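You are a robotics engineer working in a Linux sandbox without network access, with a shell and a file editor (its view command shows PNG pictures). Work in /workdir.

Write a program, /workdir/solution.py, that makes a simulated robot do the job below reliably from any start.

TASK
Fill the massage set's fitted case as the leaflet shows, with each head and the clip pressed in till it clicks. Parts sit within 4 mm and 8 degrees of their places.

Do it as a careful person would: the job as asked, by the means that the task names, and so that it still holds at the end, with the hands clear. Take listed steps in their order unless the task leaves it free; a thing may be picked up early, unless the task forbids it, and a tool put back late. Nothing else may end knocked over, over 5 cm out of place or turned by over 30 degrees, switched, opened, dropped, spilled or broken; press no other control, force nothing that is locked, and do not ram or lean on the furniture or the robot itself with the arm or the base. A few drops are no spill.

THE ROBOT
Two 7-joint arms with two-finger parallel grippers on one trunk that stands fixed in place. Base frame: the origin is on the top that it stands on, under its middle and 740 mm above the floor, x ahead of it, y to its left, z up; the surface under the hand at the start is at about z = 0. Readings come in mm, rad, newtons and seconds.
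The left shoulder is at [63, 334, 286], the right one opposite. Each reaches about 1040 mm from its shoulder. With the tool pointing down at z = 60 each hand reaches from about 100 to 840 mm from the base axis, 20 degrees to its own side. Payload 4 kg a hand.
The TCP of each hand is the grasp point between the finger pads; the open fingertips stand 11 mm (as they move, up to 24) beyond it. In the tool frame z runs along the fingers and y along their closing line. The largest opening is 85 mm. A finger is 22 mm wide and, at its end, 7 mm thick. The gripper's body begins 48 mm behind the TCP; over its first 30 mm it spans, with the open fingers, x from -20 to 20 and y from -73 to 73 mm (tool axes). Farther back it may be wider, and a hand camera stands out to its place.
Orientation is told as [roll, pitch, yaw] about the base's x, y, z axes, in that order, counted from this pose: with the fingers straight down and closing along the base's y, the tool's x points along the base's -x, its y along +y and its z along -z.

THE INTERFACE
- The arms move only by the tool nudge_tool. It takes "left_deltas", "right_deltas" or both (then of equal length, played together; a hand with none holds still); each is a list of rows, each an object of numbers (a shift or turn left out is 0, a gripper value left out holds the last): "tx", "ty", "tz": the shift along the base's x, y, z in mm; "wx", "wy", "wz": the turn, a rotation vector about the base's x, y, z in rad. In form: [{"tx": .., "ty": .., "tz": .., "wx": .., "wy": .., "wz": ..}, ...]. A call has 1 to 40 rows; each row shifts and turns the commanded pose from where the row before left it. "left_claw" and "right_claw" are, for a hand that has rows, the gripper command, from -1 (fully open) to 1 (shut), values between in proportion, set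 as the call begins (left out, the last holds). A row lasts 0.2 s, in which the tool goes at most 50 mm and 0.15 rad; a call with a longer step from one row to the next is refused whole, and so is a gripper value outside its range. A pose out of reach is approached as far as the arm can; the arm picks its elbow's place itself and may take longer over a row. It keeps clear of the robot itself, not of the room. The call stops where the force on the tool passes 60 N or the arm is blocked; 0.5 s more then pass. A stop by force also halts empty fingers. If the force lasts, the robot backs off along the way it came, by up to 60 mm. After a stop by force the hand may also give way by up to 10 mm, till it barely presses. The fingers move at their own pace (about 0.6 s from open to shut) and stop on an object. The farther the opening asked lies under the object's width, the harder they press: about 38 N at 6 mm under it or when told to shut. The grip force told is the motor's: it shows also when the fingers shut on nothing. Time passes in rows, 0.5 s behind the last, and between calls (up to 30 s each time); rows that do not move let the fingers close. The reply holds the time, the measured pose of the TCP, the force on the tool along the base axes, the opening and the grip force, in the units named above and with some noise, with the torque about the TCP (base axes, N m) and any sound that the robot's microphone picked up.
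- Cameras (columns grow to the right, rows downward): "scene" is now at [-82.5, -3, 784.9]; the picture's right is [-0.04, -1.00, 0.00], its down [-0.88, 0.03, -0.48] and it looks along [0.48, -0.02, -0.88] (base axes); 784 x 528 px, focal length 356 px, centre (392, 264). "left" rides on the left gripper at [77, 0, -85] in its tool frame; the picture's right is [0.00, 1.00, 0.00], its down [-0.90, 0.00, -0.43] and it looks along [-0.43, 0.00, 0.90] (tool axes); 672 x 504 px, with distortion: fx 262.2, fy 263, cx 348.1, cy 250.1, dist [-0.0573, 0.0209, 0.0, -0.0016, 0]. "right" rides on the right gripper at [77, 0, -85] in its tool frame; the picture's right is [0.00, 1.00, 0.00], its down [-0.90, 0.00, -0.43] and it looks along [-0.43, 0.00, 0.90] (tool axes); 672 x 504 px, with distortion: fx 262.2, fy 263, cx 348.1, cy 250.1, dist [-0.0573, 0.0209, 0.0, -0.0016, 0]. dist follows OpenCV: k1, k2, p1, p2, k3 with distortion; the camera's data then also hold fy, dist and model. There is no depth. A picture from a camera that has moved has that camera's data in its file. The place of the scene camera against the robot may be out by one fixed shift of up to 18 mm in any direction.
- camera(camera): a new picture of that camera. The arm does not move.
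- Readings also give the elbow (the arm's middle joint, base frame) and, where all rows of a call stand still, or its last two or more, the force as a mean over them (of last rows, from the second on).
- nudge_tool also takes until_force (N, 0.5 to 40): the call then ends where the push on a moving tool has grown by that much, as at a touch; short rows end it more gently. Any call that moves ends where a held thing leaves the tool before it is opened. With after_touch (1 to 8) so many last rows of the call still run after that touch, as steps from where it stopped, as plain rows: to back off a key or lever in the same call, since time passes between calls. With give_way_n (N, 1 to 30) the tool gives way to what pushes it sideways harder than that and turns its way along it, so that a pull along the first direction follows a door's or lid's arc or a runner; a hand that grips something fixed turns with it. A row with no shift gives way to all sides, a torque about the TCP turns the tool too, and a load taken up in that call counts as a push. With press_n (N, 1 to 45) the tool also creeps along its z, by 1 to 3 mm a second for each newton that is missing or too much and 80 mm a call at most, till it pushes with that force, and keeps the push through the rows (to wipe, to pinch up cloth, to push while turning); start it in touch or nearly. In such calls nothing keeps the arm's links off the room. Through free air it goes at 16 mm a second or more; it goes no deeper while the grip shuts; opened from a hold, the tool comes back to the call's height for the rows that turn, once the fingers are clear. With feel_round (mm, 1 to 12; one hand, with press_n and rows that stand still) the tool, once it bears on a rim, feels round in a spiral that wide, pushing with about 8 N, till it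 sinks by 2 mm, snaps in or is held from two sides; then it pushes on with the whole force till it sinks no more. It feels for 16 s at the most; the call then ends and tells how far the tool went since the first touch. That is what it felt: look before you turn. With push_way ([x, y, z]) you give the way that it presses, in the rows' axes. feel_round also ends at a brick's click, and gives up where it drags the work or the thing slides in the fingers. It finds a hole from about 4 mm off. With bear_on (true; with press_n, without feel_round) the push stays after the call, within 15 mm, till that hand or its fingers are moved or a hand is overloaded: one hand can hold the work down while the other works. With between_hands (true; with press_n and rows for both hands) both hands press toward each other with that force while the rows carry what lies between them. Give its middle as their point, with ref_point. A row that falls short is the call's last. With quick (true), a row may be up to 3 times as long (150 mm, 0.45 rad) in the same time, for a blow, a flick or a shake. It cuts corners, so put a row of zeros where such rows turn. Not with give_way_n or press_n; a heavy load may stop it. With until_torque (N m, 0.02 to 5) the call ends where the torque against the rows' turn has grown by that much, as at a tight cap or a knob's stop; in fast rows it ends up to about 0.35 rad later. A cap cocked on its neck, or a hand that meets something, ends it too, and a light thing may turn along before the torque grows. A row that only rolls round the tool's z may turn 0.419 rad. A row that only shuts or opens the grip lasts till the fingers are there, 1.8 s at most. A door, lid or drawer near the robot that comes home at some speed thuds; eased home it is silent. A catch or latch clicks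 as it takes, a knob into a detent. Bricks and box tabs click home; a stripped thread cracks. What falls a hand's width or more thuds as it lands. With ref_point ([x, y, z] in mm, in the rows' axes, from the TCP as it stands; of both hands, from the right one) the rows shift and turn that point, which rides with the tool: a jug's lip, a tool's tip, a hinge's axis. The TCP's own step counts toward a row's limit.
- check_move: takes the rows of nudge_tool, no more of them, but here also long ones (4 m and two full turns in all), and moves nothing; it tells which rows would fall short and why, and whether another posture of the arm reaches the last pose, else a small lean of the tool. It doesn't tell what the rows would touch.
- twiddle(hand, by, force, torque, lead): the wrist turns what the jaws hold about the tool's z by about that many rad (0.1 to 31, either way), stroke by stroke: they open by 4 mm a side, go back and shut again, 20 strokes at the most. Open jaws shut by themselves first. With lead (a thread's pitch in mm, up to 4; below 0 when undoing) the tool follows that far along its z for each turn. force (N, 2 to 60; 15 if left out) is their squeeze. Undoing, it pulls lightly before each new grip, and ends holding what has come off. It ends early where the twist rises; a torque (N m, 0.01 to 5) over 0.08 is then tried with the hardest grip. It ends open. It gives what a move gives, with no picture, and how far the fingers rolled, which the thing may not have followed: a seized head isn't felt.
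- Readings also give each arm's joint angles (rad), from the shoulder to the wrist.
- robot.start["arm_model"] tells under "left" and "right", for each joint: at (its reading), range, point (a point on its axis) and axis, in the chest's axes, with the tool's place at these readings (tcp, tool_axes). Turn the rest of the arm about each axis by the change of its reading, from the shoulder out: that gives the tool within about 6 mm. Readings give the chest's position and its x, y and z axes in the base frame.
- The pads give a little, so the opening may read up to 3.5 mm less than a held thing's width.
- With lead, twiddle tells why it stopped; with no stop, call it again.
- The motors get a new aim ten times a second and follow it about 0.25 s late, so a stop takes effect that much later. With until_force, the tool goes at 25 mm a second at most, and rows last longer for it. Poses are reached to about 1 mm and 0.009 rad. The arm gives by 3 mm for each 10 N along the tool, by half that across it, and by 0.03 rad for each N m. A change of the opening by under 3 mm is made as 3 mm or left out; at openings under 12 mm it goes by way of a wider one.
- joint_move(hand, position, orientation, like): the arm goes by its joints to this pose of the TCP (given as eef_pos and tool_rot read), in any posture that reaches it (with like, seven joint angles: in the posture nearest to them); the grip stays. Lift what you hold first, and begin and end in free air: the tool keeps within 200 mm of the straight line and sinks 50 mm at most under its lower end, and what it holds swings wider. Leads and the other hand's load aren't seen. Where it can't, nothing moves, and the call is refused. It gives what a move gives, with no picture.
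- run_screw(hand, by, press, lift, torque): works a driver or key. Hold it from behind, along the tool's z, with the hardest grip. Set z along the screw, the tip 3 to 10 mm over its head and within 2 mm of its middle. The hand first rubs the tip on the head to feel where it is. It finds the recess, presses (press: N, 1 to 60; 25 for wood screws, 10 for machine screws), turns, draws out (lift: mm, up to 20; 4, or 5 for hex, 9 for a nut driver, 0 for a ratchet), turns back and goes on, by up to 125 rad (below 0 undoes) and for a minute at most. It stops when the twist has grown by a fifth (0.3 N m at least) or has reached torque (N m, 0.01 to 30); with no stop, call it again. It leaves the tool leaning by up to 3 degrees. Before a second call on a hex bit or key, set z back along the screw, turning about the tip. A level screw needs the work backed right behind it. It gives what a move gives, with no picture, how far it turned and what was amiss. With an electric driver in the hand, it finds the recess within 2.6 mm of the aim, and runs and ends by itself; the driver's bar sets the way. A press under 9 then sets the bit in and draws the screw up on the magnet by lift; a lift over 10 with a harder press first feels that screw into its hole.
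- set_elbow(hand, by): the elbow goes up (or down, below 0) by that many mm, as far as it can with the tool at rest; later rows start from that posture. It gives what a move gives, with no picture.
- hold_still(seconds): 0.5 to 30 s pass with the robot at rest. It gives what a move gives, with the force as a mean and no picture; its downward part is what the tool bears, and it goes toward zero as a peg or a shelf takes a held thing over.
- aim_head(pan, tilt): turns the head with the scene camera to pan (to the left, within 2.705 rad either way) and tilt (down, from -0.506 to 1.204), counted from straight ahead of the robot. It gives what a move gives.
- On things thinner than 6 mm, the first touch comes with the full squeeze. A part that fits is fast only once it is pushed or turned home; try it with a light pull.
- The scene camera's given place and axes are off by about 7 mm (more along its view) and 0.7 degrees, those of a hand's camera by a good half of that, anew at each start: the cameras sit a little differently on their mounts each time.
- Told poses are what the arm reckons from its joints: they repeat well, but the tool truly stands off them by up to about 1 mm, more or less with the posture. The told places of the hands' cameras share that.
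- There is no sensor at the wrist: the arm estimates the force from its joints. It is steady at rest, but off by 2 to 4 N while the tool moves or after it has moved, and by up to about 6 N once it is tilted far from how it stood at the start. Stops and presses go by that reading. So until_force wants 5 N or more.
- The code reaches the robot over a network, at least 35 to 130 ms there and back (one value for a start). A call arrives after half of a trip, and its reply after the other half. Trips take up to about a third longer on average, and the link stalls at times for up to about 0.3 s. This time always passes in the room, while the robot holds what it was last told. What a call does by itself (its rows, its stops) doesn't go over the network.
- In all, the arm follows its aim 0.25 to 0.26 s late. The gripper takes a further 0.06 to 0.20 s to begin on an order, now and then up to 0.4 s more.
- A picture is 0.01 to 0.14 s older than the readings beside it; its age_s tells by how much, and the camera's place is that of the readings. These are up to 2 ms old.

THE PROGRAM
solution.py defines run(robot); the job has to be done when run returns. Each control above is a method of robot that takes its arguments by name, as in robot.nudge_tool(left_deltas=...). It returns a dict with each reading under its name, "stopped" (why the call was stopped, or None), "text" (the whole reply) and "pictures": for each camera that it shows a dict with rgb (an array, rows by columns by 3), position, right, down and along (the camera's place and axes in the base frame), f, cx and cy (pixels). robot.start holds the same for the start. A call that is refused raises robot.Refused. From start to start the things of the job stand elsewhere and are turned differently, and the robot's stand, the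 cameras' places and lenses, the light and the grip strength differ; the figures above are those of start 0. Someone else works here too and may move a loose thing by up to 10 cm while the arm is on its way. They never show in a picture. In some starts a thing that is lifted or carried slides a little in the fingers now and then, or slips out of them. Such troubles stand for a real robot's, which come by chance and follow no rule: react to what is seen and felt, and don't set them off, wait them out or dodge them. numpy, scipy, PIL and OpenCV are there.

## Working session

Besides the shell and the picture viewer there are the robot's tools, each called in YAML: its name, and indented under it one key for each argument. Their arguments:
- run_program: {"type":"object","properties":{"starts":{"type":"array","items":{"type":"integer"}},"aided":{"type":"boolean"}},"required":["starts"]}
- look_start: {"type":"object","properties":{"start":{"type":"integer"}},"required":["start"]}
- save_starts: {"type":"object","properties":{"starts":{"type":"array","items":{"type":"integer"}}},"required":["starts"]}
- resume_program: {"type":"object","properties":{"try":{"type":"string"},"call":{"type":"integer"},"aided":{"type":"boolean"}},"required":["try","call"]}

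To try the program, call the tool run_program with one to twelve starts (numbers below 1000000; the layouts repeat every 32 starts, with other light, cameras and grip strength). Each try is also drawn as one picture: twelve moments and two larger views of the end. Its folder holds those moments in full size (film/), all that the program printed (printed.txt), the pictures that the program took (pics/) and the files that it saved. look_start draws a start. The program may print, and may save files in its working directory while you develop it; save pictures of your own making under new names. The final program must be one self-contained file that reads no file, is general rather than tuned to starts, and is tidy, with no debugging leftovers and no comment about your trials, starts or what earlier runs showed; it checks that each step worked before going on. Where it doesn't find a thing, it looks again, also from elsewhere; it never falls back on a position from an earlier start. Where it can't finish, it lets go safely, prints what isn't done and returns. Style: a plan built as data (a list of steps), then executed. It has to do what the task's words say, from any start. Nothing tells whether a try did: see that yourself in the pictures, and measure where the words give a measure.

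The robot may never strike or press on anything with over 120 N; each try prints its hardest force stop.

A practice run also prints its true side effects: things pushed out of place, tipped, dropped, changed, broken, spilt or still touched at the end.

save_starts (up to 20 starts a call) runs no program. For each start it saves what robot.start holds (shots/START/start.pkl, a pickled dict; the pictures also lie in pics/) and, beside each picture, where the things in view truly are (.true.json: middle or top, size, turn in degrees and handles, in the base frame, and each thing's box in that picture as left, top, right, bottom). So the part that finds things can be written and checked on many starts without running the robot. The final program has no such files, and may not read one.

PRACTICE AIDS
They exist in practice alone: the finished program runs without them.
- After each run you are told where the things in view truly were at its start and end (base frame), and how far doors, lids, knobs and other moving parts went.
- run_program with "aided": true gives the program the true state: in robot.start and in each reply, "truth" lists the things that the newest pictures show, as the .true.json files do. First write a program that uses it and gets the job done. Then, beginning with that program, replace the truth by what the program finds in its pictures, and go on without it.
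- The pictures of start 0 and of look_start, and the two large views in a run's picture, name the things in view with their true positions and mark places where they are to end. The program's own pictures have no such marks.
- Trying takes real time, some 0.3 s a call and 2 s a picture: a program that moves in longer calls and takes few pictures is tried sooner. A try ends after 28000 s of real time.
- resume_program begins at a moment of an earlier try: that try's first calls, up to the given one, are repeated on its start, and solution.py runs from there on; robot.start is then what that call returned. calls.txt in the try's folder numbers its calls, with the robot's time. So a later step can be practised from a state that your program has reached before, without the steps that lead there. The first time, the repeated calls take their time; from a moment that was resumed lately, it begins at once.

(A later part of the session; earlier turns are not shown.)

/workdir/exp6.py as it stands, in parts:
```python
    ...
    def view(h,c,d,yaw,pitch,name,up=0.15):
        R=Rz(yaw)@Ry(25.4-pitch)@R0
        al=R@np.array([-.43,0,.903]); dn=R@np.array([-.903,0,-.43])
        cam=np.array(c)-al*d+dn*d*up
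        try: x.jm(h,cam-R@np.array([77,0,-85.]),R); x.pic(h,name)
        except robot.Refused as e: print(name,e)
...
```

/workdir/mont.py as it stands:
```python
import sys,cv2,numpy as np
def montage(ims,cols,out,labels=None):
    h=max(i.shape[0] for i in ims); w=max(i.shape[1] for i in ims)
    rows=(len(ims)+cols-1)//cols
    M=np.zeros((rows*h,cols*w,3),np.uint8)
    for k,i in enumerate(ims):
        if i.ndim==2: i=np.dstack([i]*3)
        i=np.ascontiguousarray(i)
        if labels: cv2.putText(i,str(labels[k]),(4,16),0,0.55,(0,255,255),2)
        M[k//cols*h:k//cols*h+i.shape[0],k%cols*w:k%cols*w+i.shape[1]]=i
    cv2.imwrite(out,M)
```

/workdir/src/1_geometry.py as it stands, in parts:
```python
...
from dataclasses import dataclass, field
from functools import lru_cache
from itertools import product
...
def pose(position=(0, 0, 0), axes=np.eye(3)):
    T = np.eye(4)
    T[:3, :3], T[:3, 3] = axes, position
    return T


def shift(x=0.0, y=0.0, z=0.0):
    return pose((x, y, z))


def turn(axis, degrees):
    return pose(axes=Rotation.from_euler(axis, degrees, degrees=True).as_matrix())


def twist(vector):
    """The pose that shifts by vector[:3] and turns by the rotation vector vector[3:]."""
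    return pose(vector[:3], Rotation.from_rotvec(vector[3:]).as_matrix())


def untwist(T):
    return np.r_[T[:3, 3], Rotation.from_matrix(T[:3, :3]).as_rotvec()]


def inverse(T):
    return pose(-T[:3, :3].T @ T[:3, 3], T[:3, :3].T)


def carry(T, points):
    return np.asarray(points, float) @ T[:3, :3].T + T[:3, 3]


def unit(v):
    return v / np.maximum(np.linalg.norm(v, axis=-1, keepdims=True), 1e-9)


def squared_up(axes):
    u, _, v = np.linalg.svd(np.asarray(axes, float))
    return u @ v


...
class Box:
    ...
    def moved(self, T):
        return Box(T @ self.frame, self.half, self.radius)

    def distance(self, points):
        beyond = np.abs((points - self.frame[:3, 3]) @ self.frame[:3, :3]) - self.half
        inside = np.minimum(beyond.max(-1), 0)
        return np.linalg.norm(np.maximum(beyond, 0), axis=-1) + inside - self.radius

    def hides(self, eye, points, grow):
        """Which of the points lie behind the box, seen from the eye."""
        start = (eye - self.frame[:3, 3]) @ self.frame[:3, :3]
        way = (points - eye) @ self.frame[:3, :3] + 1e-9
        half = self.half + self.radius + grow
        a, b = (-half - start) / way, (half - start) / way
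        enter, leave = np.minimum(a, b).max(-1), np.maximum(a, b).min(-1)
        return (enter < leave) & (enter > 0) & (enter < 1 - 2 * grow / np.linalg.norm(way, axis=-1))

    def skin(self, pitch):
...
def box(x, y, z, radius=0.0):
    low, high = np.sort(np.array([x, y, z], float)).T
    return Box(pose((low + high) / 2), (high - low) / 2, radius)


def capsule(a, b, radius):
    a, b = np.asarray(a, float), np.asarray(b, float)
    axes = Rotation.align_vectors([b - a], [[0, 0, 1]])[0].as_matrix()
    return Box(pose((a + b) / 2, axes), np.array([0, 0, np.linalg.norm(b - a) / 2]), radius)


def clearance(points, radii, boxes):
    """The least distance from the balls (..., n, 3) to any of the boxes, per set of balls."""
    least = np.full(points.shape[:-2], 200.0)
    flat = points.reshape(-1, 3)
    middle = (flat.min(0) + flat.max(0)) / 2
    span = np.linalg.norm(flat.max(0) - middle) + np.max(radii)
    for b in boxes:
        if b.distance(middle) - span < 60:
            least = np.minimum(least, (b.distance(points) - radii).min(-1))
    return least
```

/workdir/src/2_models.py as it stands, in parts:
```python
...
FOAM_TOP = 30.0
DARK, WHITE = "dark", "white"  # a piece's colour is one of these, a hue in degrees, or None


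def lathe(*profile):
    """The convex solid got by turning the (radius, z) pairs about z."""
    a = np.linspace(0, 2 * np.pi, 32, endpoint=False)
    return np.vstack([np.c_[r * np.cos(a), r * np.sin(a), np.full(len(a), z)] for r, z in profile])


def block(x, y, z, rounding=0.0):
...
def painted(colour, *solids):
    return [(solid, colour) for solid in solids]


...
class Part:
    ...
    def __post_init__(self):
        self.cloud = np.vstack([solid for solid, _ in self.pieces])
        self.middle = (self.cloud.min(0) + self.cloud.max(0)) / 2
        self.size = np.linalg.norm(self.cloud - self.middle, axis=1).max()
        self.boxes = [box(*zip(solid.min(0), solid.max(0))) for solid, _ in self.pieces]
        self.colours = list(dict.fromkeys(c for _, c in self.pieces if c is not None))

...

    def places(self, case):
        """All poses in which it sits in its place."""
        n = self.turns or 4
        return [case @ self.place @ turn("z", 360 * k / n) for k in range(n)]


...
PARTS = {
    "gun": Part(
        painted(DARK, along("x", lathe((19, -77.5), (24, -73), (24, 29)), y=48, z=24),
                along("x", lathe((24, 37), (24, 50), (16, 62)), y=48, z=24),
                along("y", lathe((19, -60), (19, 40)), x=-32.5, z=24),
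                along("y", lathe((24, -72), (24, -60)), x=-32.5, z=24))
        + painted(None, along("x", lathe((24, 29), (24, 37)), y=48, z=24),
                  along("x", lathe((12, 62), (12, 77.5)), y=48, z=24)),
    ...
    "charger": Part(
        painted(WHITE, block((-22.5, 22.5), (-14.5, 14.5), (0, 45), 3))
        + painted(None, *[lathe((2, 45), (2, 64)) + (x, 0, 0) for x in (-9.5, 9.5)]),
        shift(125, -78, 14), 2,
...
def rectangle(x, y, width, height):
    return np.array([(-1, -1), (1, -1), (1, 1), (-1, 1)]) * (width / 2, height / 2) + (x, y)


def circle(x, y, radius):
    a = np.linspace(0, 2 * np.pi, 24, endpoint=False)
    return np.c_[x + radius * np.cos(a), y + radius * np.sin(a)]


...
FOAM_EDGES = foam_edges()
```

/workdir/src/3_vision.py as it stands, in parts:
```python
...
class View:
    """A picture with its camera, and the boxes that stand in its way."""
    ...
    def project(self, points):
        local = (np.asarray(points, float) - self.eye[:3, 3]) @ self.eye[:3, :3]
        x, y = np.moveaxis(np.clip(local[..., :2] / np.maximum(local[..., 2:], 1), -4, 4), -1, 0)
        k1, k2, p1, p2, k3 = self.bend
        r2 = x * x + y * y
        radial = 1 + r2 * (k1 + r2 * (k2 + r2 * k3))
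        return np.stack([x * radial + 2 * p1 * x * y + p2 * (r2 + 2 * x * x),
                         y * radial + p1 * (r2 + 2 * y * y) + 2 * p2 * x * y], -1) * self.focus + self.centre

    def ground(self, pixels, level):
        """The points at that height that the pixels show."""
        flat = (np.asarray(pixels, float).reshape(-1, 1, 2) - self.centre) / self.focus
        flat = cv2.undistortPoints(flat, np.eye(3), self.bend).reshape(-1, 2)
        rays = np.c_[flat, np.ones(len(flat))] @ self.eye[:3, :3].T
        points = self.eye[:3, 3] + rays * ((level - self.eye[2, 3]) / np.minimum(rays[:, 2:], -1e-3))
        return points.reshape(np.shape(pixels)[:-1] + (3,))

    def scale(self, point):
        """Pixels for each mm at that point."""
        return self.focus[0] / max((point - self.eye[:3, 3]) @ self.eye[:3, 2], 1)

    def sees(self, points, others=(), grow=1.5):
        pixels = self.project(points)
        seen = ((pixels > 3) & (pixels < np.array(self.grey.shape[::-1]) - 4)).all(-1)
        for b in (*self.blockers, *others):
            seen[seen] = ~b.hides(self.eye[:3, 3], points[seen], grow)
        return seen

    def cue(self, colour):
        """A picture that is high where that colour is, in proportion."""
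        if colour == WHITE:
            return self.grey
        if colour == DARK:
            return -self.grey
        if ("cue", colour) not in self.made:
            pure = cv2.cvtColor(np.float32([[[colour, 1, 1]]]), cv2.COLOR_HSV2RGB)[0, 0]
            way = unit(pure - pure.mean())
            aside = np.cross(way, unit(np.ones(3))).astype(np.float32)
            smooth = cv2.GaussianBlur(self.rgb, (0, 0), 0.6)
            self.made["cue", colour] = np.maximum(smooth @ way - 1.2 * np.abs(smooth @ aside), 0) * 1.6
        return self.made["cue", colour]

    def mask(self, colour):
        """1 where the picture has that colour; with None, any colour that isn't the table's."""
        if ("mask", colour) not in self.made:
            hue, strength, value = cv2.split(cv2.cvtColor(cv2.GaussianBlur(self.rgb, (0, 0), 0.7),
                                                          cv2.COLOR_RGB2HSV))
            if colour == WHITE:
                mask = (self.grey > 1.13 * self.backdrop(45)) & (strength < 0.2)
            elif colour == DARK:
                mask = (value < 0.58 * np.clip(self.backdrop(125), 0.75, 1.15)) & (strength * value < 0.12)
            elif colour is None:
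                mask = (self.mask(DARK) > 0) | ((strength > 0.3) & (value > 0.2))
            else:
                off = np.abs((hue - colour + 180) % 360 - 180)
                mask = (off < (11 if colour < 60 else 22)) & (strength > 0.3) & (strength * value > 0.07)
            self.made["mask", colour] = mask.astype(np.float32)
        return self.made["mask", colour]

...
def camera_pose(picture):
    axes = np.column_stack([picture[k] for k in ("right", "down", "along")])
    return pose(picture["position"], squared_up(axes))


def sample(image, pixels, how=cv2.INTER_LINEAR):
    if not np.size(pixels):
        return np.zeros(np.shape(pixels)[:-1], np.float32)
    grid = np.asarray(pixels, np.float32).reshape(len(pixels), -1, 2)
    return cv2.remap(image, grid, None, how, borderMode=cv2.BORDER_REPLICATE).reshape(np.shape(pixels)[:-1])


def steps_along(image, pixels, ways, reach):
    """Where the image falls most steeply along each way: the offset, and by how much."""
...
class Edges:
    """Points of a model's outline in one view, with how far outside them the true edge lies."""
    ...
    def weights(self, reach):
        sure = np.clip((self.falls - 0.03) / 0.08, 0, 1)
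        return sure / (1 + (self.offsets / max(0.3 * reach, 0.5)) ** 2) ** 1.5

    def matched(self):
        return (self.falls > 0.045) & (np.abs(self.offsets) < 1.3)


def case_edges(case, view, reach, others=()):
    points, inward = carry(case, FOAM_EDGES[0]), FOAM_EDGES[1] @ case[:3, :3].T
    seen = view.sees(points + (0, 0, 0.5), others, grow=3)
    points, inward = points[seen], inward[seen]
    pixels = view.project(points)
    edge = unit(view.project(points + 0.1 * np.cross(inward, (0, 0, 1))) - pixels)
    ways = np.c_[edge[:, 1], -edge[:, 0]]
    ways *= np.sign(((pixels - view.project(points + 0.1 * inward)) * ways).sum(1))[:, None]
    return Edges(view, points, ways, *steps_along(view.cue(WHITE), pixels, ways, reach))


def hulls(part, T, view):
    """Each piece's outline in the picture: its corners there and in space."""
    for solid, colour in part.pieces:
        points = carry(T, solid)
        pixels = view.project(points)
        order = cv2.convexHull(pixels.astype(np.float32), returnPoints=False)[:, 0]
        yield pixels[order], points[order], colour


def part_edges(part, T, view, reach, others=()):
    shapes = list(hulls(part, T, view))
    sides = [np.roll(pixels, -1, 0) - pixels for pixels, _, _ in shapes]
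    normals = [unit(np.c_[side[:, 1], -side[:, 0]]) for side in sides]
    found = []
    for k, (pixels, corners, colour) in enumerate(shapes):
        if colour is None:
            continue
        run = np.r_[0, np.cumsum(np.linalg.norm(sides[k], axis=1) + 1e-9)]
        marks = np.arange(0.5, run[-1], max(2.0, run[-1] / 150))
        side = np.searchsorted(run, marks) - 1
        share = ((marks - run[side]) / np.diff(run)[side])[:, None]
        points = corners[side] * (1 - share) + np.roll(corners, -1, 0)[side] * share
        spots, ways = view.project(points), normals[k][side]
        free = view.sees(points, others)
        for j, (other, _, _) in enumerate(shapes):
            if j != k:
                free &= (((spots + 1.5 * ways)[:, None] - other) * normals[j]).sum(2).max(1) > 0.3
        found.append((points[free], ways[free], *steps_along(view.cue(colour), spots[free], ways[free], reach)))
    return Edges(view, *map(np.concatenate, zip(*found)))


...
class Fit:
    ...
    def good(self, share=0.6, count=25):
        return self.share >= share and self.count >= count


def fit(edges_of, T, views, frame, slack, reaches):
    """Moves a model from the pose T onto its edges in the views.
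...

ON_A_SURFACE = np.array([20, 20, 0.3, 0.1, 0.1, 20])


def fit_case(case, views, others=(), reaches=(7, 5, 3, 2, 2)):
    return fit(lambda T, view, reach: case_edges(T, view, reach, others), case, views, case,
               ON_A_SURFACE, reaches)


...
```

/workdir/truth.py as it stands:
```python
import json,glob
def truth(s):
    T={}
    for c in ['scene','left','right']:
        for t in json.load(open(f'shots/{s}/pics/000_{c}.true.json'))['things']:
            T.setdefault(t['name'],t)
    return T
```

```bash
cd /workdir && git init -q 2>/dev/null; python - <<'E'
s=open('src/1_geometry.py').read()
a=s.index('def clearance(')
s=s[:a]+'''def clearance(points, radii, boxes):
    """The least distance from the balls (..., n, 3) to any of the boxes, per set of balls."""
    least = np.full(points.shape[:-2], 40.0)
    flat, reach = points.reshape(-1, 3), np.max(radii) + 40
    low, high = flat.min(0) - reach, flat.max(0) + reach
    for b in boxes:
        extent = np.abs(b.frame[:3, :3]) @ b.half + b.radius
        if (b.frame[:3, 3] + extent > low).all() and (b.frame[:3, 3] - extent < high).all():
            least = np.minimum(least, (b.distance(points) - radii).min(-1))
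    return least


'''
s=s.replace('''        beyond = np.abs((points - self.frame[:3, 3]) @ self.frame[:3, :3]) - self.half
        inside = np.minimum(beyond.max(-1), 0)
        return np.linalg.norm(np.maximum(beyond, 0), axis=-1) + inside - self.radius
''','''        beyond = np.abs((points - self.frame[:3, 3]) @ self.frame[:3, :3]) - self.half
        x, y, z = np.moveaxis(beyond, -1, 0)
        outside = np.sqrt(np.maximum(x, 0) ** 2 + np.maximum(y, 0) ** 2 + np.maximum(z, 0) ** 2)
        return outside + np.minimum(np.maximum(np.maximum(x, y), z), 0) - self.radius
''')
s=s.replace('''        a, b = (-half - start) / way, (half - start) / way
        enter, leave = np.minimum(a, b).max(-1), np.maximum(a, b).min(-1)
        return (enter < leave) & (enter > 0) & (enter < 1 - 2 * grow / np.linalg.norm(way, axis=-1))
''','''        a, b = ((-half - start) / way).T, ((half - start) / way).T
        enter, leave = np.maximum.reduce(np.minimum(a, b)), np.minimum.reduce(np.maximum(a, b))
        return (enter < leave) & (enter > 0) & (enter < 1 - 2 * grow / np.linalg.norm(way, axis=-1))
''')
open('src/1_geometry.py','w').write(s)

s=open('src/2_models.py').read()
s=s.replace('''DARK, WHITE = "dark", "white"  # a piece's colour is one of these, a hue in degrees, or None
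''','''# A piece's colour is a hue in degrees, DARK or WHITE. The outline of a PLAIN piece is not looked
# for; nor is that of a SHADED one, which also leaves the edges towards it in sight.
DARK, WHITE, PLAIN, SHADED = "dark", "white", "plain", "shaded"
''')
s=s.replace("for _, c in self.pieces if c is not None))","for _, c in self.pieces if c not in (PLAIN, SHADED)))")
s=s.replace('''        painted(WHITE, block((-22.5, 22.5), (-14.5, 14.5), (0, 45), 3))
        + painted(None, *[lathe((2, 45), (2, 64)) + (x, 0, 0) for x in (-9.5, 9.5)]),''','''        painted(WHITE, block((-22.2, 22.2), (-14.2, 14.2), (43, 45), 1))
        + painted(SHADED, block((-22.5, 22.5), (-14.5, 14.5), (0, 43), 3))
        + painted(PLAIN, *[lathe((2, 45), (2, 64)) + (x, 0, 0) for x in (-9.5, 9.5)]),''')
s=s.replace("painted(None,","painted(PLAIN,")
s=s.replace('''    def places(self, case):
        """All poses in which it sits in its place."""
        n = self.turns or 4
        return [case @ self.place @ turn("z", 360 * k / n) for k in range(n)]
''','''    def alike(self, T):
        """The poses that look the same as T."""
        n = self.turns or 8
        return [T @ turn("z", 360 * k / n) for k in range(n)]
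''')
s=s.rstrip('\n')+'''

# A leaflet's face leans back from its foot, which lies along y; its stand is behind it.
LEAN = turn("y", 27)
LEAFLET_BOX = box((0, 130), (-212, 212), (0, 300)).moved(LEAN)
_RUN = np.linspace(-0.92, 0.92, 16)
LEAFLET_EDGES = (
    carry(LEAN, [(0, 210 * y, 148.5 * (1 + z)) for t in _RUN for y, z in ((t, -1), (t, 1), (-1, t), (1, t))]),
    carry(LEAN, [(0, 0, 1), (0, 0, -1), (0, 1, 0), (0, -1, 0)] * len(_RUN)))


'''
open('src/2_models.py','w').write(s)

s=open('src/3_vision.py').read()
a=s.index('def case_edges'); b=s.index('def hulls')
s=s[:a]+'''def sheet_edges(border, normal, T, view, reach, others=()):
    """The edges of a light, flat sheet, given as points on its border and the ways inward."""
    points, inward, normal = carry(T, border[0]), border[1] @ T[:3, :3].T, T[:3, :3] @ normal
    seen = view.sees(points + 0.5 * normal, others, grow=3)
    points, inward = points[seen], inward[seen]
    pixels = view.project(points)
    edge = unit(view.project(points + 0.1 * np.cross(inward, normal)) - pixels)
    ways = np.c_[edge[:, 1], -edge[:, 0]]
    ways *= np.sign(((pixels - view.project(points + 0.1 * inward)) * ways).sum(1))[:, None]
    return Edges(view, points, ways, *steps_along(view.cue(WHITE), pixels, ways, reach))


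case_edges = partial(sheet_edges, FOAM_EDGES, (0, 0, 1))
leaflet_edges = partial(sheet_edges, LEAFLET_EDGES, -LEAN[:3, 0])


'''+s[b:]
s=s.replace('''        if colour is None:
            continue
''','''        if colour in (PLAIN, SHADED):
            continue
''').replace('''        for j, (other, _, _) in enumerate(shapes):
            if j != k:
''','''        for j, (other, _, paint) in enumerate(shapes):
            if j != k and paint != SHADED:
''')
a=s.index('def fit_case')
s=s[:a]+'''def fit_case(case, views, others=(), reaches=(7, 5, 3, 2, 2), slack=ON_A_SURFACE):
    return fit(partial(case_edges, others=others), case, views, case, slack, reaches)


def fit_part(part, T, views, others=(), reaches=(7, 5, 3, 2, 2), slack=ON_A_SURFACE, frame=None):
    frame = pose(carry(T, part.middle)) if frame is None else frame
    return fit(partial(part_edges, part, others=others), T, views, frame, slack, reaches)


'''
open('src/3_vision.py','w').write(s)
s=open('src/1_geometry.py').read().replace("from functools import lru_cache","from functools import lru_cache, partial")
open('src/1_geometry.py','w').write(s)
E
cat > src/4_arm.py <<'E'
# ---------------------------------------------------------------------------- the arms

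DOWN = pose(axes=np.diag([-1.0, 1, -1]))  # the tool pointing straight down
OPEN = 85
STAND = [box((-28, 28), (-28, 28), (0, 20), 20), box((-100, 70), (-25, 25), (85, 105)),
         capsule((0, 0, 0), (0, 0, 85), 20), capsule((0, 0, 105), (-70, 0, 660), 20)]
STAND += [b for y in (-332, 332) for b in (capsule((60, y, 0), (60, y, 286), 48),
                                           capsule((60, y, 285), (60, y, 287), 68))]


def tip_reach(gap):
    """How far the fingertips stand beyond the TCP at that opening."""
    return min(24.0, np.sqrt(57.15 ** 2 - (gap / 2 - 4.9) ** 2) - 32.04)


@lru_cache(None)
def hand_boxes(gap):
    """The hand in the tool's frame: the four boxes of the fingers' ends come first."""
    tip, half = tip_reach(gap), gap / 2
    layers = [(11, half, half + 7, tip - 37.5, tip), (9, half + 7, half + 13, tip - 40, tip - 7),
              (18, half + 1, half + 34, tip - 58, tip - 36), (18, 20, 72, -92, tip - 50)]
    return [box((-x, x), (s * a, s * b), (low, high)) for x, a, b, low, high in layers for s in (-1, 1)] + [
        box((-20, 20), (-42, 42), (-112, -48)), box((66, 102), (-15, 15), (-116, -76)),
        box((37, 75), (-15, 15), (-125, -100)), box((35, 88), (-46, 46), (-168, -122)),
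        box((-57, -35), (-20, 20), (-122, -83))]


@lru_cache(None)
def hand_skin(gap):
    return np.vstack([b.skin(11 if k < 4 else 22) for k, b in enumerate(hand_boxes(gap))])


@dataclass
class Load:
    """A held part and its pose in the tool's frame."""
    name: str
    pose: np.ndarray
    width: float

    def boxes(self, tool):
        return [b.moved(tool @ self.pose) for b in PARTS[self.name].boxes]


class Arm:
    """One arm's kinematics, and its state as last read."""

    def __init__(self, side, start):
        model, chest = start["arm_model"][side], np.array(start["chest position"])
        self.side, self.sign = side, 1 if side == "left" else -1
        self.zero = np.array(model["at"])
        self.low, self.high = np.array(model["range"]).T
        self.points, self.axes = np.array(model["point"]) + chest, unit(np.array(model["axis"]))
        self.crosses = np.array([np.cross(np.eye(3), axis) for axis in self.axes])
        self.home = pose(np.array(model["tcp"]) + chest, squared_up(np.array(model["tool_axes"]).T))
        self.load = None
        self.read(start)
        self.aim = self.tool  # the commanded pose
        self.mount = inverse(self.tool) @ camera_pose(start["pictures"][side])

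    def read(self, reply):
        axes = Rotation.from_euler("xyz", reply[f"{self.side}_tool_rot"]).as_matrix()
        self.tool = pose(reply[f"{self.side}_eef_pos"], axes) @ DOWN
        self.joints = np.array(reply[f"{self.side}_joint angles"])
        self.gap = float(reply[f"{self.side}_finger_gap"])
        self.force = np.array(reply[f"{self.side}_force"])

    def forward(self, joints):
        """For rows of joint angles: the tool's poses, and the joints' places and axes."""
        T = np.tile(np.eye(4), (len(joints), 1, 1))
        R, offset = T[:, :3, :3].copy(), T[:, :3, 3].copy()
        points, axes = np.zeros((2, len(joints), 7, 3))
        for k, cross in enumerate(self.crosses):
            points[:, k], axes[:, k] = R @ self.points[k] + offset, R @ self.axes[k]
            angle = (joints[:, k] - self.zero[k])[:, None, None]
            R = R @ (np.eye(3) + np.sin(angle) * cross + (1 - np.cos(angle)) * (cross @ cross))
            offset = points[:, k] - R @ self.points[k]
        T[:, :3, :3], T[:, :3, 3] = R, offset
        return T @ self.home, points, axes

    def solve(self, target, joints, hold_swivel=False):
        """Moves each row of joint angles till the tool is at the target; tells which get there."""
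        for _ in range(25):
            tools, points, axes = self.forward(joints)
            turns = Rotation.from_matrix(target[:3, :3] @ tools[:, :3, :3].transpose(0, 2, 1)).as_rotvec()
            miss = np.c_[(target[:3, 3] - tools[:, :3, 3]) / 400, turns]
            if np.abs(miss).max() < 5e-4:
                break
            J = np.concatenate([np.cross(axes, tools[:, None, :3, 3] - points) / 400, axes], 2)
            J[:, 2] *= not hold_swivel
            step = (J @ np.linalg.solve(J.transpose(0, 2, 1) @ J + 1e-4 * np.eye(6), miss[..., None]))[..., 0]
            joints = joints + step / np.maximum(np.abs(step).max(1, keepdims=True) / 0.6, 1)
        return joints, np.abs(miss).max(1) < 2e-3

    def postures(self, target):
        """Joint angles with the elbow up that put the tool at the target."""
        wrist = carry(target, (0, 0, -309)) - self.points[1]
        swivels = np.array([0, -0.4, 0.4, -0.8, 0.8, -1.25, 1.25])
        bearing = -np.arctan2(wrist[1], wrist[0])
        seeds = np.array([(bearing - 0.7 * s, 0.4, s, 1.6, 0, 1.1, 0) for s in swivels])
        left = target[:3, :3].T @ self.forward(seeds)[0][:, :3, :3]
        seeds[:, 6] -= np.arctan2(left[:, 1, 0] - left[:, 0, 1], left[:, 0, 0] + left[:, 1, 1])
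        joints, there = self.solve(target, seeds, hold_swivel=True)
        joints = (joints + np.pi) % (2 * np.pi) - np.pi
        return joints[there & (self.leeway(joints) > 0.06) & (joints[:, 1] > -0.9)]

    def leeway(self, joints):
        """How far the joints are from their limits."""
        return np.minimum(joints - self.low, self.high - joints).min(-1)

    def links(self, joints):
        """The tool's poses, and the links as (ends, other ends, radius)."""
        tools, points, axes = self.forward(joints)
        shoulder, elbow, wrist = points[:, 1], points[:, 3], points[:, 5]
        return tools, [(0.6 * shoulder + 0.4 * elbow, elbow, 48), (elbow, wrist, 44),
                       (elbow - 20 * axes[:, 3], elbow + 20 * axes[:, 3], 48),
                       (wrist - 10 * axes[:, 5], wrist + 10 * axes[:, 5], 42),
                       (wrist, (tools @ (0, 0, -135, 1))[:, :3], 38)]

    def boxes(self, joints=None, gap=None, load=None):
        """The arm as it stands, or as it would with those joints, opening and load."""
        if joints is None:
            joints, gap, load = self.joints, self.gap, self.load
        tools, links = self.links(joints[None])
        tool = self.tool if joints is self.joints else tools[0]
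        return ([capsule(a[0], b[0], radius) for a, b, radius in links]
                + [capsule(self.points[1], links[0][0][0], 48)]
                + [b.moved(tool) for b in hand_boxes(round(gap))] + (load.boxes(tool) if load else []))

    def room(self, joints, solids):
        """How far the links stay from the solids, for each row of joint angles."""
        links = self.links(joints)[1]
        counts = [int(np.linalg.norm(a[0] - b[0]) / 35) + 2 for a, b, _ in links]
        balls = [np.linspace(a, b, n, axis=1) for (a, b, _), n in zip(links, counts)]
        return clearance(np.concatenate(balls, 1), np.repeat([r for _, _, r in links], counts), solids)


def hand_room(tools, gap, solids, load=None):
    """How far the hand and its load stay from the solids, for each of the tool's poses."""
    skin = hand_skin(round(gap))
    if load:
        skin = np.vstack([skin, carry(load.pose, PARTS[load.name].skin)])
    tools = np.asarray(tools)
    return clearance(skin @ tools[:, :3, :3].transpose(0, 2, 1) + tools[:, None, :3, 3], 0, solids)


E
sed -i 's/^        self.colours = list/        self.skin = np.vstack([b.skin(14) for b in self.boxes])\n        self.colours = list/' src/2_models.py
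cat > lib.py <<'E'
import glob,pickle,time,sys
exec(compile(''.join(open(f).read() for f in sorted(glob.glob('/workdir/src/[0-9]*.py'))),'solution','exec'))
from mont import montage
from truth import truth
np.set_printoptions(precision=2,suppress=True,linewidth=200)
OFF=dict(ball=180,flat=180,bullet=180,cushion=180,dome=180,fork=270,wedge=270,clip=270,gun=0,battery=0,charger=0,bottle=0)
def tname(T,n): 
    r=[t for k,t in T.items() if n in k.split()]; return r[0] if r else None
def start(s): return pickle.load(open(f'/workdir/shots/{s}/start.pkl','rb'))
def show(v): return np.clip(v.rgb[...,::-1]**.7*160,0,255).astype(np.uint8).copy()
def overlay(part,T,v,z=4,size=400,others=()):
    e=part_edges(part,T,v,2.5,others); c=v.project(carry(T,part.middle)); z=min(z,size/2.3/part.size/v.scale(carry(T,part.middle)))
    M=np.array([[z,0,size/2-c[0]*z],[0,z,size/2-c[1]*z]]); im=cv2.warpAffine(show(v),M,(size,size),flags=cv2.INTER_CUBIC)
    for q,m in zip(v.project(e.points),e.matched()): cv2.circle(im,tuple(np.round(M@[*q,1]).astype(int)),1,(255,255,255) if m else (255,0,255),-1)
    return im
E
cat > t_arm.py <<'E'
from lib import *
st=start(1); A=Arm('left',st)
for T in [shift(400,100,100)@DOWN, shift(400,100,100)@turn('z',170)@DOWN, shift(200,-100,30)@turn('z',-100)@DOWN,shift(300,0,180)@turn('x',-45)@DOWN, shift(200,450,30)@turn('y',40)@DOWN]:
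    t=time.time(); q=A.postures(T); print(time.time()-t); print(q)
print(len(hand_skin(40)))
ims=[]
for s in (1,10):
    st=start(s); arms=[Arm(h,st) for h in('left','right')]; B=STAND+[b for a in arms for b in a.boxes()]
    for c in('scene','left'):
        v=View(st['pictures'][c],c,np.eye(4),B); px=np.stack(np.meshgrid(np.arange(2,v.grey.shape[1],4),np.arange(2,v.grey.shape[0],4)),-1).reshape(-1,2)
        t=time.time(); m=v.sees(v.ground(px,0),grow=4); print(time.time()-t); im=show(v)
        for p in px[~m]: im[p[1],p[0]]=(0,0,255)
        ims.append(im)
montage(ims,2,'tmp/a.png')
E
python t_arm.py
```

```text
0.0024678707122802734
[[ 0.59  0.52  0.    1.93 -0.    0.7   2.55]
 [ 0.31  0.56 -0.4   1.92  0.32  0.73  2.25]
 [ 0.88  0.54  0.4   1.94 -0.31  0.73  2.85]
 [ 0.06  0.68 -0.8   1.91  0.65  0.84  1.94]
 [-0.14  0.94 -1.25  1.9   1.01  1.12  1.62]
 [ 1.36  0.84  1.25  1.95 -0.93  1.08 -2.83]]
0.0020799636840820312
[[ 0.59  0.52  0.    1.93 -0.    0.7  -0.42]
 [ 0.31  0.56 -0.4   1.92  0.32  0.73 -0.72]
 [ 0.88  0.54  0.4   1.94 -0.31  0.73 -0.12]
 [ 0.06  0.68 -0.8   1.91  0.65  0.84 -1.03]
 [ 1.14  0.62  0.8   1.95 -0.6   0.83  0.17]
 [-0.14  0.94 -1.25  1.9   1.01  1.12 -1.35]
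 [ 1.36  0.84  1.25  1.95 -0.93  1.08  0.48]]
0.001840829849243164
[[ 1.25  0.72  0.    1.83  0.    0.59 -2.65]
 [ 1.52  0.75  0.4   1.84 -0.46  0.64 -2.24]
 [ 0.76  0.9  -0.8   1.81  0.88  0.82  2.88]
 [ 1.76  0.85  0.8   1.85 -0.84  0.81 -1.91]
 [ 0.58  1.18 -1.25  1.81  1.24  1.19  2.63]
 [ 1.96  1.1   1.25  1.86 -1.18  1.16 -1.66]]
0.004300117492675781
[[ 0.43  0.32  0.    2.39 -1.53  0.7  -2.2 ]
 [ 0.11  0.36 -0.4   2.38 -1.52  0.55 -2.21]
 [ 0.75  0.33  0.4   2.4  -1.54  0.84 -2.19]
 [-0.19  0.45 -0.8   2.37 -1.48  0.36 -2.23]
 [ 1.05  0.39  0.8   2.41 -1.53  1.01 -2.18]
 [-0.43  0.7  -1.25  2.36  0.51  0.03  2.08]]
0.001993894577026367
[[-0.63  0.86 -0.4   2.14  0.56  0.99  2.89]
 [-0.06  0.84  0.4   2.17 -0.03  0.83 -2.68]
 [-0.89  1.02 -0.8   2.14  0.79  1.21  2.58]
 [ 0.21  0.97  0.8   2.18 -0.38  0.9  -2.26]
 [-1.09  1.37 -1.25  2.13  0.99  1.61  2.24]
 [ 0.43  1.27  1.25  2.18 -0.73  1.18 -1.78]]
436
0.08295392990112305
0.08054995536804199
0.09213948249816895
0.08182501792907715
```

View /workdir/tmp/a.png

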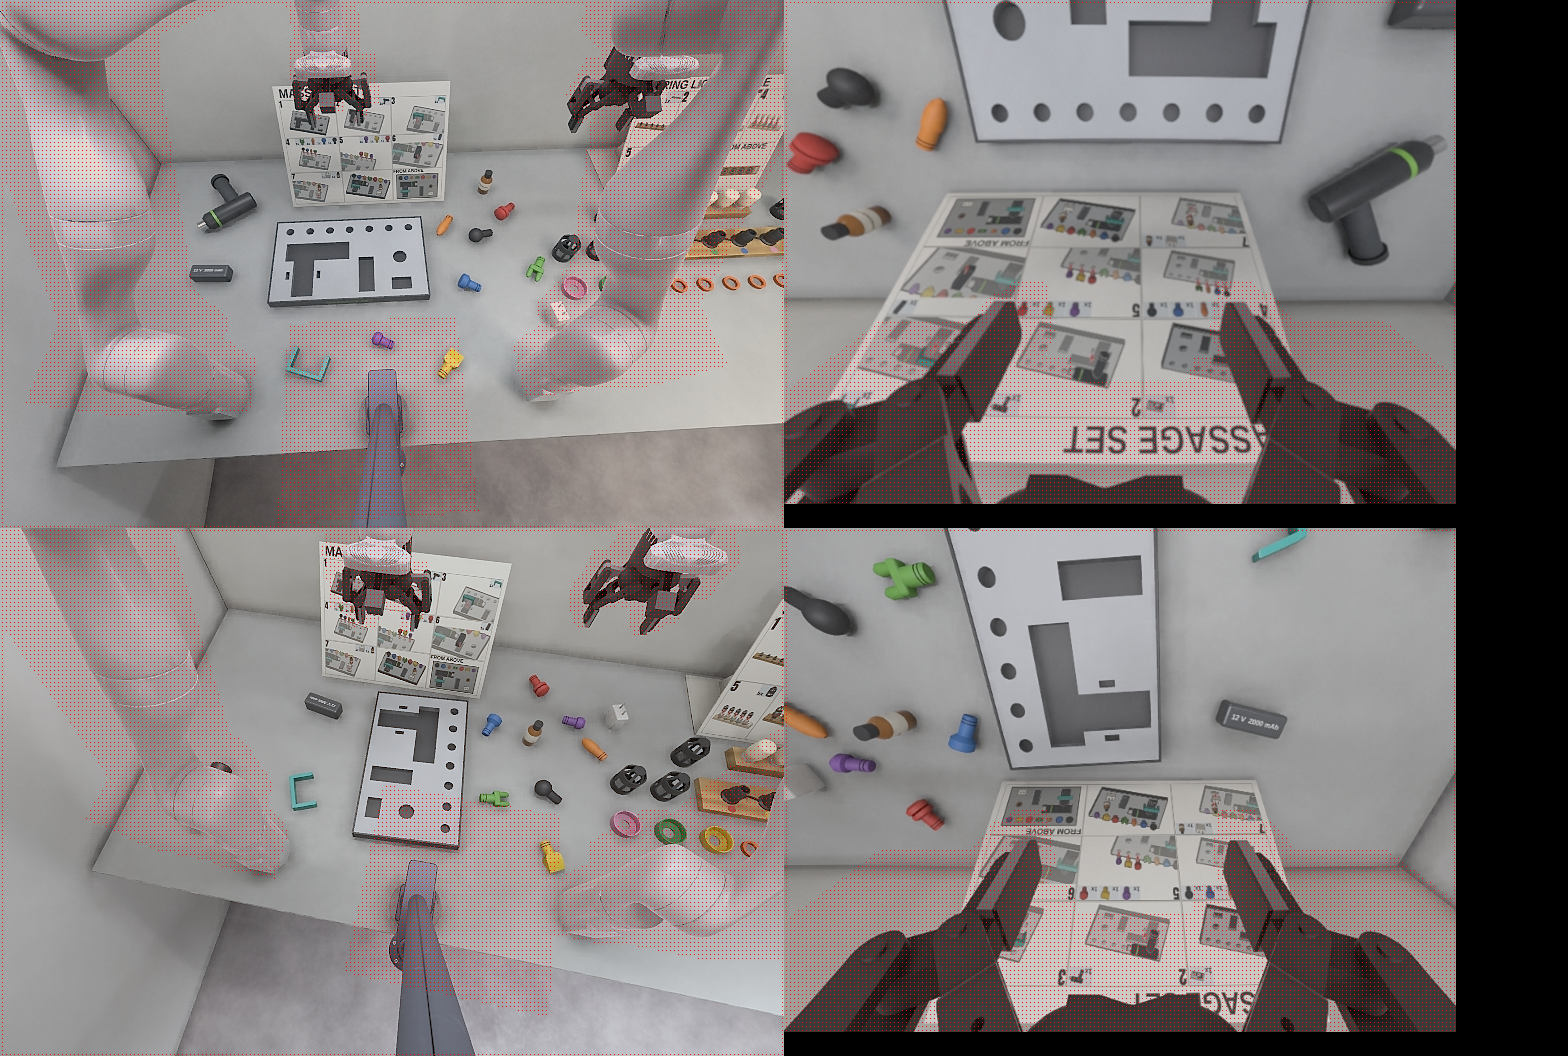

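```bash
cd /workdir && sed -i 's/capsule((0, 0, 105), (-70, 0, 660), 20)/capsule((0, 0, 105), (-40, 0, 430), 20)/' src/4_arm.py && python - <<'E'
s=open('src/3_vision.py').read()
s=s.replace('''    def cue(self, colour):''','''    def clear(self, others=()):
        """A picture that is 1 where nothing known stands in front of the table."""
        height, width = self.grey.shape
        pixels = np.stack(np.meshgrid(np.arange(0, width, 4), np.arange(0, height, 4)), -1) + 1.5
        seen = self.sees(self.ground(pixels, 0), others, grow=3)
        return cv2.resize(seen.astype(np.float32), (width, height), interpolation=cv2.INTER_NEAREST)

    def cue(self, colour):''')
open('src/3_vision.py','w').write(s)
E
cat > src/5_finding.py <<'E'
# ---------------------------------------------------------------------------- finding things

PITCH = 4
XS, YS = np.arange(-100, 860, PITCH), np.arange(-860, 900, PITCH)  # a grid over the table


def lay_out(view, images, level):
    """The view's images as seen from straight above, on the grid at that level."""
    pixels = view.project(np.stack(np.meshgrid(XS, YS, [level], indexing="ij"), -1)[:, :, 0])
    return [sample(image, pixels) for image in images]


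def smooth(image, sigma):
    return cv2.GaussianBlur(image, (0, 0), sigma)


@lru_cache(None)
def case_pattern(yaw):
    """The case from above, on the grid: light foam within a dark rim and around dark pockets."""
    pattern, inside = np.zeros((2, 232, 232), np.float32)
    def draw(image, corners, value):
        fine = corners @ turn("z", yaw)[:2, :2].T * 2 / PITCH + 116.5
        cv2.fillPoly(image, [np.round(16 * fine[:, ::-1]).astype(np.int32)], value, shift=4)
    draw(inside, rectangle(0, 0, 382, 232), 1)
    draw(pattern, FOAM, 1)
    for pocket in POCKETS:
        draw(pattern, pocket, 0)
    pattern = inside * (pattern - smooth(pattern, 8) / np.maximum(smooth(inside, 8), 1e-3))
    return cv2.resize(pattern, (116, 116), interpolation=cv2.INTER_AREA)


def find_case(view, others=(), near=None):
    """The case's fit in the view: anywhere, or turned much like the pose `near` and close to it."""
    light, seen = lay_out(view, [np.log(view.grey + 0.05), view.clear(others)], FOAM_TOP)
    light = seen * np.clip(light - smooth(light * seen, 4) / (smooth(seen, 4) + 1e-3), -0.25, 0.25)
    yaws, within = range(0, 360, 3), 1
    if near is not None:
        yaws = round(np.degrees(np.arctan2(near[1, 0], near[0, 0])) / 3) * 3 + np.arange(-3, 4, 3)
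        within = np.hypot(XS[:, None] - near[0, 3], YS - near[1, 3]) < 50
    guesses = []
    for yaw in yaws:
        score = cv2.filter2D(light, -1, case_pattern(yaw % 360), borderType=cv2.BORDER_CONSTANT) * within
        i, j = np.unravel_index(score.argmax(), score.shape)
        guesses.append((score[i, j], XS[i], YS[j], yaw))
    _, x, y, yaw = max(guesses)
    return fit_case(shift(x, y) @ turn("z", yaw), [view], others, slack=SEEN_ASKEW)


def calibrate(case, views):
    """The case's pose, and how each camera truly sits against its told pose, from the case's edges."""
    cameras = sorted({view.camera for view in views})
    slack = [[30, 30, 0.05, 2e-4, 2e-4, 0.1]]
    slack += [[20 if camera == "scene" else 6] * 3 + [0.012] * 3 for camera in cameras]
    slack += [[0.6] * 3 + [0.0015] * 3] * len(views)
    stiffness = 1 / np.ravel(slack) ** 2
    moved = np.zeros((len(slack), 6))
    for _ in range(3):
        normal, pull = np.diag(stiffness), -stiffness * moved.ravel()
        here = case @ twist(moved[0])
        for k, view in enumerate(views):
            blocks = [1 + cameras.index(view.camera), 1 + len(cameras) + k]
            view.eye = view.told @ twist(moved[blocks].sum(0))
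            seen = fit_case(here, [view], slack=SEEN_ASKEW) if moved.any() else find_case(view, near=here)
            if seen.good():
                edges = case_edges(seen.pose, view, 2)
                slopes = np.zeros((len(edges.points), len(slack), 6))
                slopes[:, 0], slopes[:, blocks] = edges.slopes(here), -edges.slopes(view.eye)[:, None]
                offsets = edges.offsets + slopes[:, 0] @ untwist(inverse(here) @ seen.pose)
                slopes = slopes.reshape(len(offsets), -1)
                weighted = slopes.T * edges.weights(2) * 4
                normal, pull = normal + weighted @ slopes, pull + weighted @ offsets
        moved += np.linalg.solve(normal, pull).reshape(-1, 6)
    fixes = {camera: twist(moved[1 + k]) for k, camera in enumerate(cameras)}
    for view in views:
        view.eye = view.told @ fixes[view.camera]
    return case @ twist(moved[0]), fixes


def find_leaflets(views):
    """The poses of the leaflets that stand at the back of the table."""
    feet = np.array(list(product(range(400, 660, 10), range(-1200, 520, 10), (-4, 0, 4))), float)
    turns = Rotation.from_euler("z", feet[:, 2], degrees=True).as_matrix().transpose(0, 2, 1)
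    border, inward = (v[np.arange(len(v)) // 4 % 2 == 0] for v in LEAFLET_EDGES)
    inner, outer = ((border + s * inward) @ turns + (feet * (1, 1, 0))[:, None] for s in (7, -7))
    score = np.zeros(len(feet))
    for view in views:
        light = np.log(cv2.dilate(view.grey, np.ones((3, 3))) + 0.05)
        near, far = view.project(inner), view.project(outer)
        clear = view.clear()
        score += (np.clip(sample(light, near) - sample(light, far), -0.15, 0.15)
                  * sample(clear, near) * sample(clear, far)).sum(1)
    found = []
    for _ in range(2):
        x, y, yaw = feet[score.argmax()]
        T = shift(x, y) @ turn("z", yaw)
        found.append(fit(leaflet_edges, T, views, T, ON_A_SURFACE * (1, 1, 1, 1, 1, 0.2), (9, 7, 5, 3, 3)))
        score[np.abs(feet[:, 1] - y) < 430] = -np.inf
    return found


def find_walls(views, others):
    """The x of the back wall and the y of the left one, from the dark seams at their feet."""
    depth, weight = np.zeros((2, 2, len(XS), len(YS)))
    for view in views:
        light, seen = lay_out(view, [np.log(view.grey + 0.05), view.clear(others)], 0)
        seen = cv2.erode(seen, np.ones((9, 9)))
        for axis in (0, 1):
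            beside = np.minimum(np.roll(light, 4, axis), np.roll(light, -4, axis))
            depth[axis] += seen * np.clip(beside - light, -0.05, 0.15)
            weight[axis] += seen
    back = np.sum(depth[0], 1) / (np.sum(weight[0], 1) + 150)
    x = XS[np.argmax(back * (XS > 600))]
    rows = XS < x
    left = np.sum(depth[1][rows], 0) / (np.sum(weight[1][rows], 0) + 60)
    return x, YS[np.argmax(left * (YS > 400))], back.max(), (left * (YS > 400)).max()
E
python - <<'E'
s=open('/workdir/src/3_vision.py').read()
s=s.replace('''ON_A_SURFACE = np.array([20, 20, 0.3, 0.1, 0.1, 20])
''','''ON_A_SURFACE = np.array([20, 20, 0.3, 0.1, 0.1, 20])
SEEN_ASKEW = np.array([20, 20, 10, 1, 1, 20])  # by a camera whose pose is not known well
''')
s=s.replace('''        x, y = np.moveaxis(np.clip(local[..., :2] / np.maximum(local[..., 2:], 1), -4, 4), -1, 0)''','''        x, y = (np.clip(local[..., k] / np.maximum(local[..., 2], 1), -4, 4) for k in (0, 1))''')
open('/workdir/src/3_vision.py','w').write(s)
E
cat >> lib.py <<'E'
def start_views(s):
    st=start(s); arms=[Arm(h,st) for h in('left','right')]; B=STAND+[b for a in arms for b in a.boxes()]
    return [View(st['pictures'][c],c,np.eye(4),B) for c in('scene','left','right')]
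def yawof(T): return np.degrees(np.arctan2(T[1,0],T[0,0]))
E
cat > t_find.py <<'E'
from lib import *
for s in range(22):
    V=start_views(s); T=truth(s); t0=time.time(); F=find_case(V[0]); t1=time.time(); tc=T['fitted case']
    L=find_leaflets(V); t2=time.time(); tl=T['leaflet']; W=find_walls(V,[LEAFLET_BOX.moved(l.pose) for l in L]+[CASE_BOX.moved(F.pose)])
    print(s,'case',(F.pose[:2,3]-tc['centre'][:2]).round(),round((yawof(F.pose)-tc['yaw']+180)%360-180,1),round(F.share,2),F.count,'| leaf',[((l.pose[:2,3]-tl['centre'][:2]+(96,0)).round(),round(yawof(l.pose)-tl['yaw']-90),round(float(l.share),2),int(l.count)) for l in L],'| wall',np.array(W),'t',round(t1-t0,1),round(t2-t1,1),round(time.time()-t2,1))
E
python t_find.py 2>&1 | sed 's/array//g'
```

```text
0 case [-2. 13.] -0.1 1.0 596 | leaf [(([0., 7.]), 0, 0.27, 34), (([-124., -491.]), -1, 0.14, 12)] | wall [744.   436.     0.02   0.05] t 0.6 0.5 0.3
1 case [-15.  10.] 0.2 1.0 601 | leaf [(([-27.,  15.]), 0, 0.38, 45), (([ -42., -441.]), 5, 0.15, 14)] | wall [712.   648.     0.02   0.03] t 0.5 0.4 0.3
2 case [ 9. 16.] 0.3 1.0 601 | leaf [(([4., 0.]), 0, 0.69, 92), (([ -18., -847.]), 8, 0.64, 28)] | wall [696.   700.     0.08   0.09] t 0.5 0.4 0.3
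3 case [8. 4.] 0.3 1.0 601 | leaf [(([5., 7.]), 0, 0.81, 64), (([ -66., -419.]), -1, 0.07, 7)] | wall [744.   740.     0.01   0.06] t 0.5 0.4 0.3
4 case [14. 12.] -0.3 1.0 601 | leaf [(([13.,  7.]), -1, 0.56, 54), (([ -26., -951.]), 4, 0.59, 30)] | wall [740.   760.     0.01   0.04] t 0.5 0.4 0.3
5 case [ 4. -5.] 0.2 1.0 601 | leaf [(([ 5., -7.]), -2, 0.72, 77), (([  30., -924.]), 0, 0.62, 31)] | wall [752.   688.     0.06   0.1 ] t 0.5 0.4 0.3
6 case [14.  1.] -1.0 1.0 589 | leaf [(([-8.,  0.]), -2, 0.37, 37), (([  70., -472.]), 3, 0.04, 4)] | wall [720.   796.     0.04   0.06] t 0.5 0.4 0.3
7 case [-5. 16.] -0.1 1.0 601 | leaf [(([-12.,  14.]), 1, 0.41, 47), (([  12., -931.]), -3, 1.0, 19)] | wall [752.   452.     0.01   0.09] t 0.5 0.4 0.3
8 case [11. 16.] 0.2 1.0 584 | leaf [(([1., 6.]), 0, 0.58, 71), (([ -61., -530.]), -2, 0.1, 11)] | wall [788.   808.     0.08   0.02] t 0.5 0.4 0.3
9 case [4. 9.] -0.0 1.0 601 | leaf [(([1., 7.]), 0, 0.81, 86), (([-143., -446.]), 4, 0.14, 14)] | wall [752.   696.     0.01   0.08] t 0.5 0.4 0.3
10 case [  6. -14.] 0.4 1.0 601 | leaf [(([  5., -14.]), 0, 0.61, 63), (([ -69., -502.]), 3, 0.12, 15)] | wall [744.   668.     0.04   0.03] t 0.5 0.4 0.3
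11 case [ 8. -3.] 0.0 1.0 601 | leaf [(([ 9., -1.]), -1, 0.81, 83), (([   30., -1038.]), 6, 0.65, 32)] | wall [756.   688.     0.04   0.04] t 0.5 0.4 0.3
12 case [-8. -8.] 0.3 1.0 601 | leaf [(([ 1., -9.]), 0, 0.64, 66), (([-145., -565.]), -1, 0.13, 13)] | wall [740.   652.     0.03   0.04] t 0.5 0.4 0.3
13 case [-18.  19.] 0.7 1.0 601 | leaf [(([-22.,  19.]), -2, 0.32, 42), (([  -6., -958.]), 3, 0.48, 30)] | wall [744.   660.     0.04   0.03] t 0.5 0.4 0.3
14 case [-8. -4.] -0.9 1.0 538 | leaf [(([ 1., -5.]), 0, 0.71, 89), (([   1., -947.]), 0, 0.55, 18)] | wall [724.   736.     0.02   0.09] t 0.5 0.4 0.3
15 case [ -6. -10.] 0.7 1.0 601 | leaf [(([-4., -7.]), 1, 0.43, 38), (([-118., -514.]), -3, 0.13, 11)] | wall [736.   736.     0.02   0.05] t 0.5 0.4 0.3
16 case [ -3. -15.] -0.9 1.0 601 | leaf [(([1., 3.]), -1, 0.46, 57), (([   9., -424.]), -1, 0.11, 12)] | wall [756.   648.     0.03   0.04] t 0.5 0.4 0.3
17 case [ 9. -8.] -0.5 1.0 601 | leaf [(([2., 1.]), 0, 0.64, 67), (([  23., -916.]), 5, 0.54, 25)] | wall [744.   620.     0.06   0.04] t 0.5 0.4 0.3
18 case [ 4. -8.] 0.1 1.0 601 | leaf [(([ 2., -9.]), -1, 0.58, 72), (([   0., -925.]), -3, 0.55, 26)] | wall [696.   672.     0.06   0.04] t 0.5 0.4 0.3
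19 case [ 3. 23.] 0.4 1.0 601 | leaf [(([ 3., -0.]), 0, 0.57, 66), (([ -36., -852.]), 3, 0.7, 31)] | wall [744.   756.     0.04   0.04] t 0.5 0.4 0.3
20 case [ 4. -3.] 0.5 1.0 601 | leaf [(([ 0., -7.]), 2, 0.59, 57), (([  20., -475.]), -6, 0.15, 14)] | wall [740.   536.     0.04   0.04] t 0.5 0.4 0.3
21 case [  7. -11.] 0.4 1.0 601 | leaf [(([ 1., -1.]), 0, 0.54, 59), (([  24., -951.]), 6, 0.71, 27)] | wall [768.   636.     0.02   0.05] t 0.5 0.4 0.3
```

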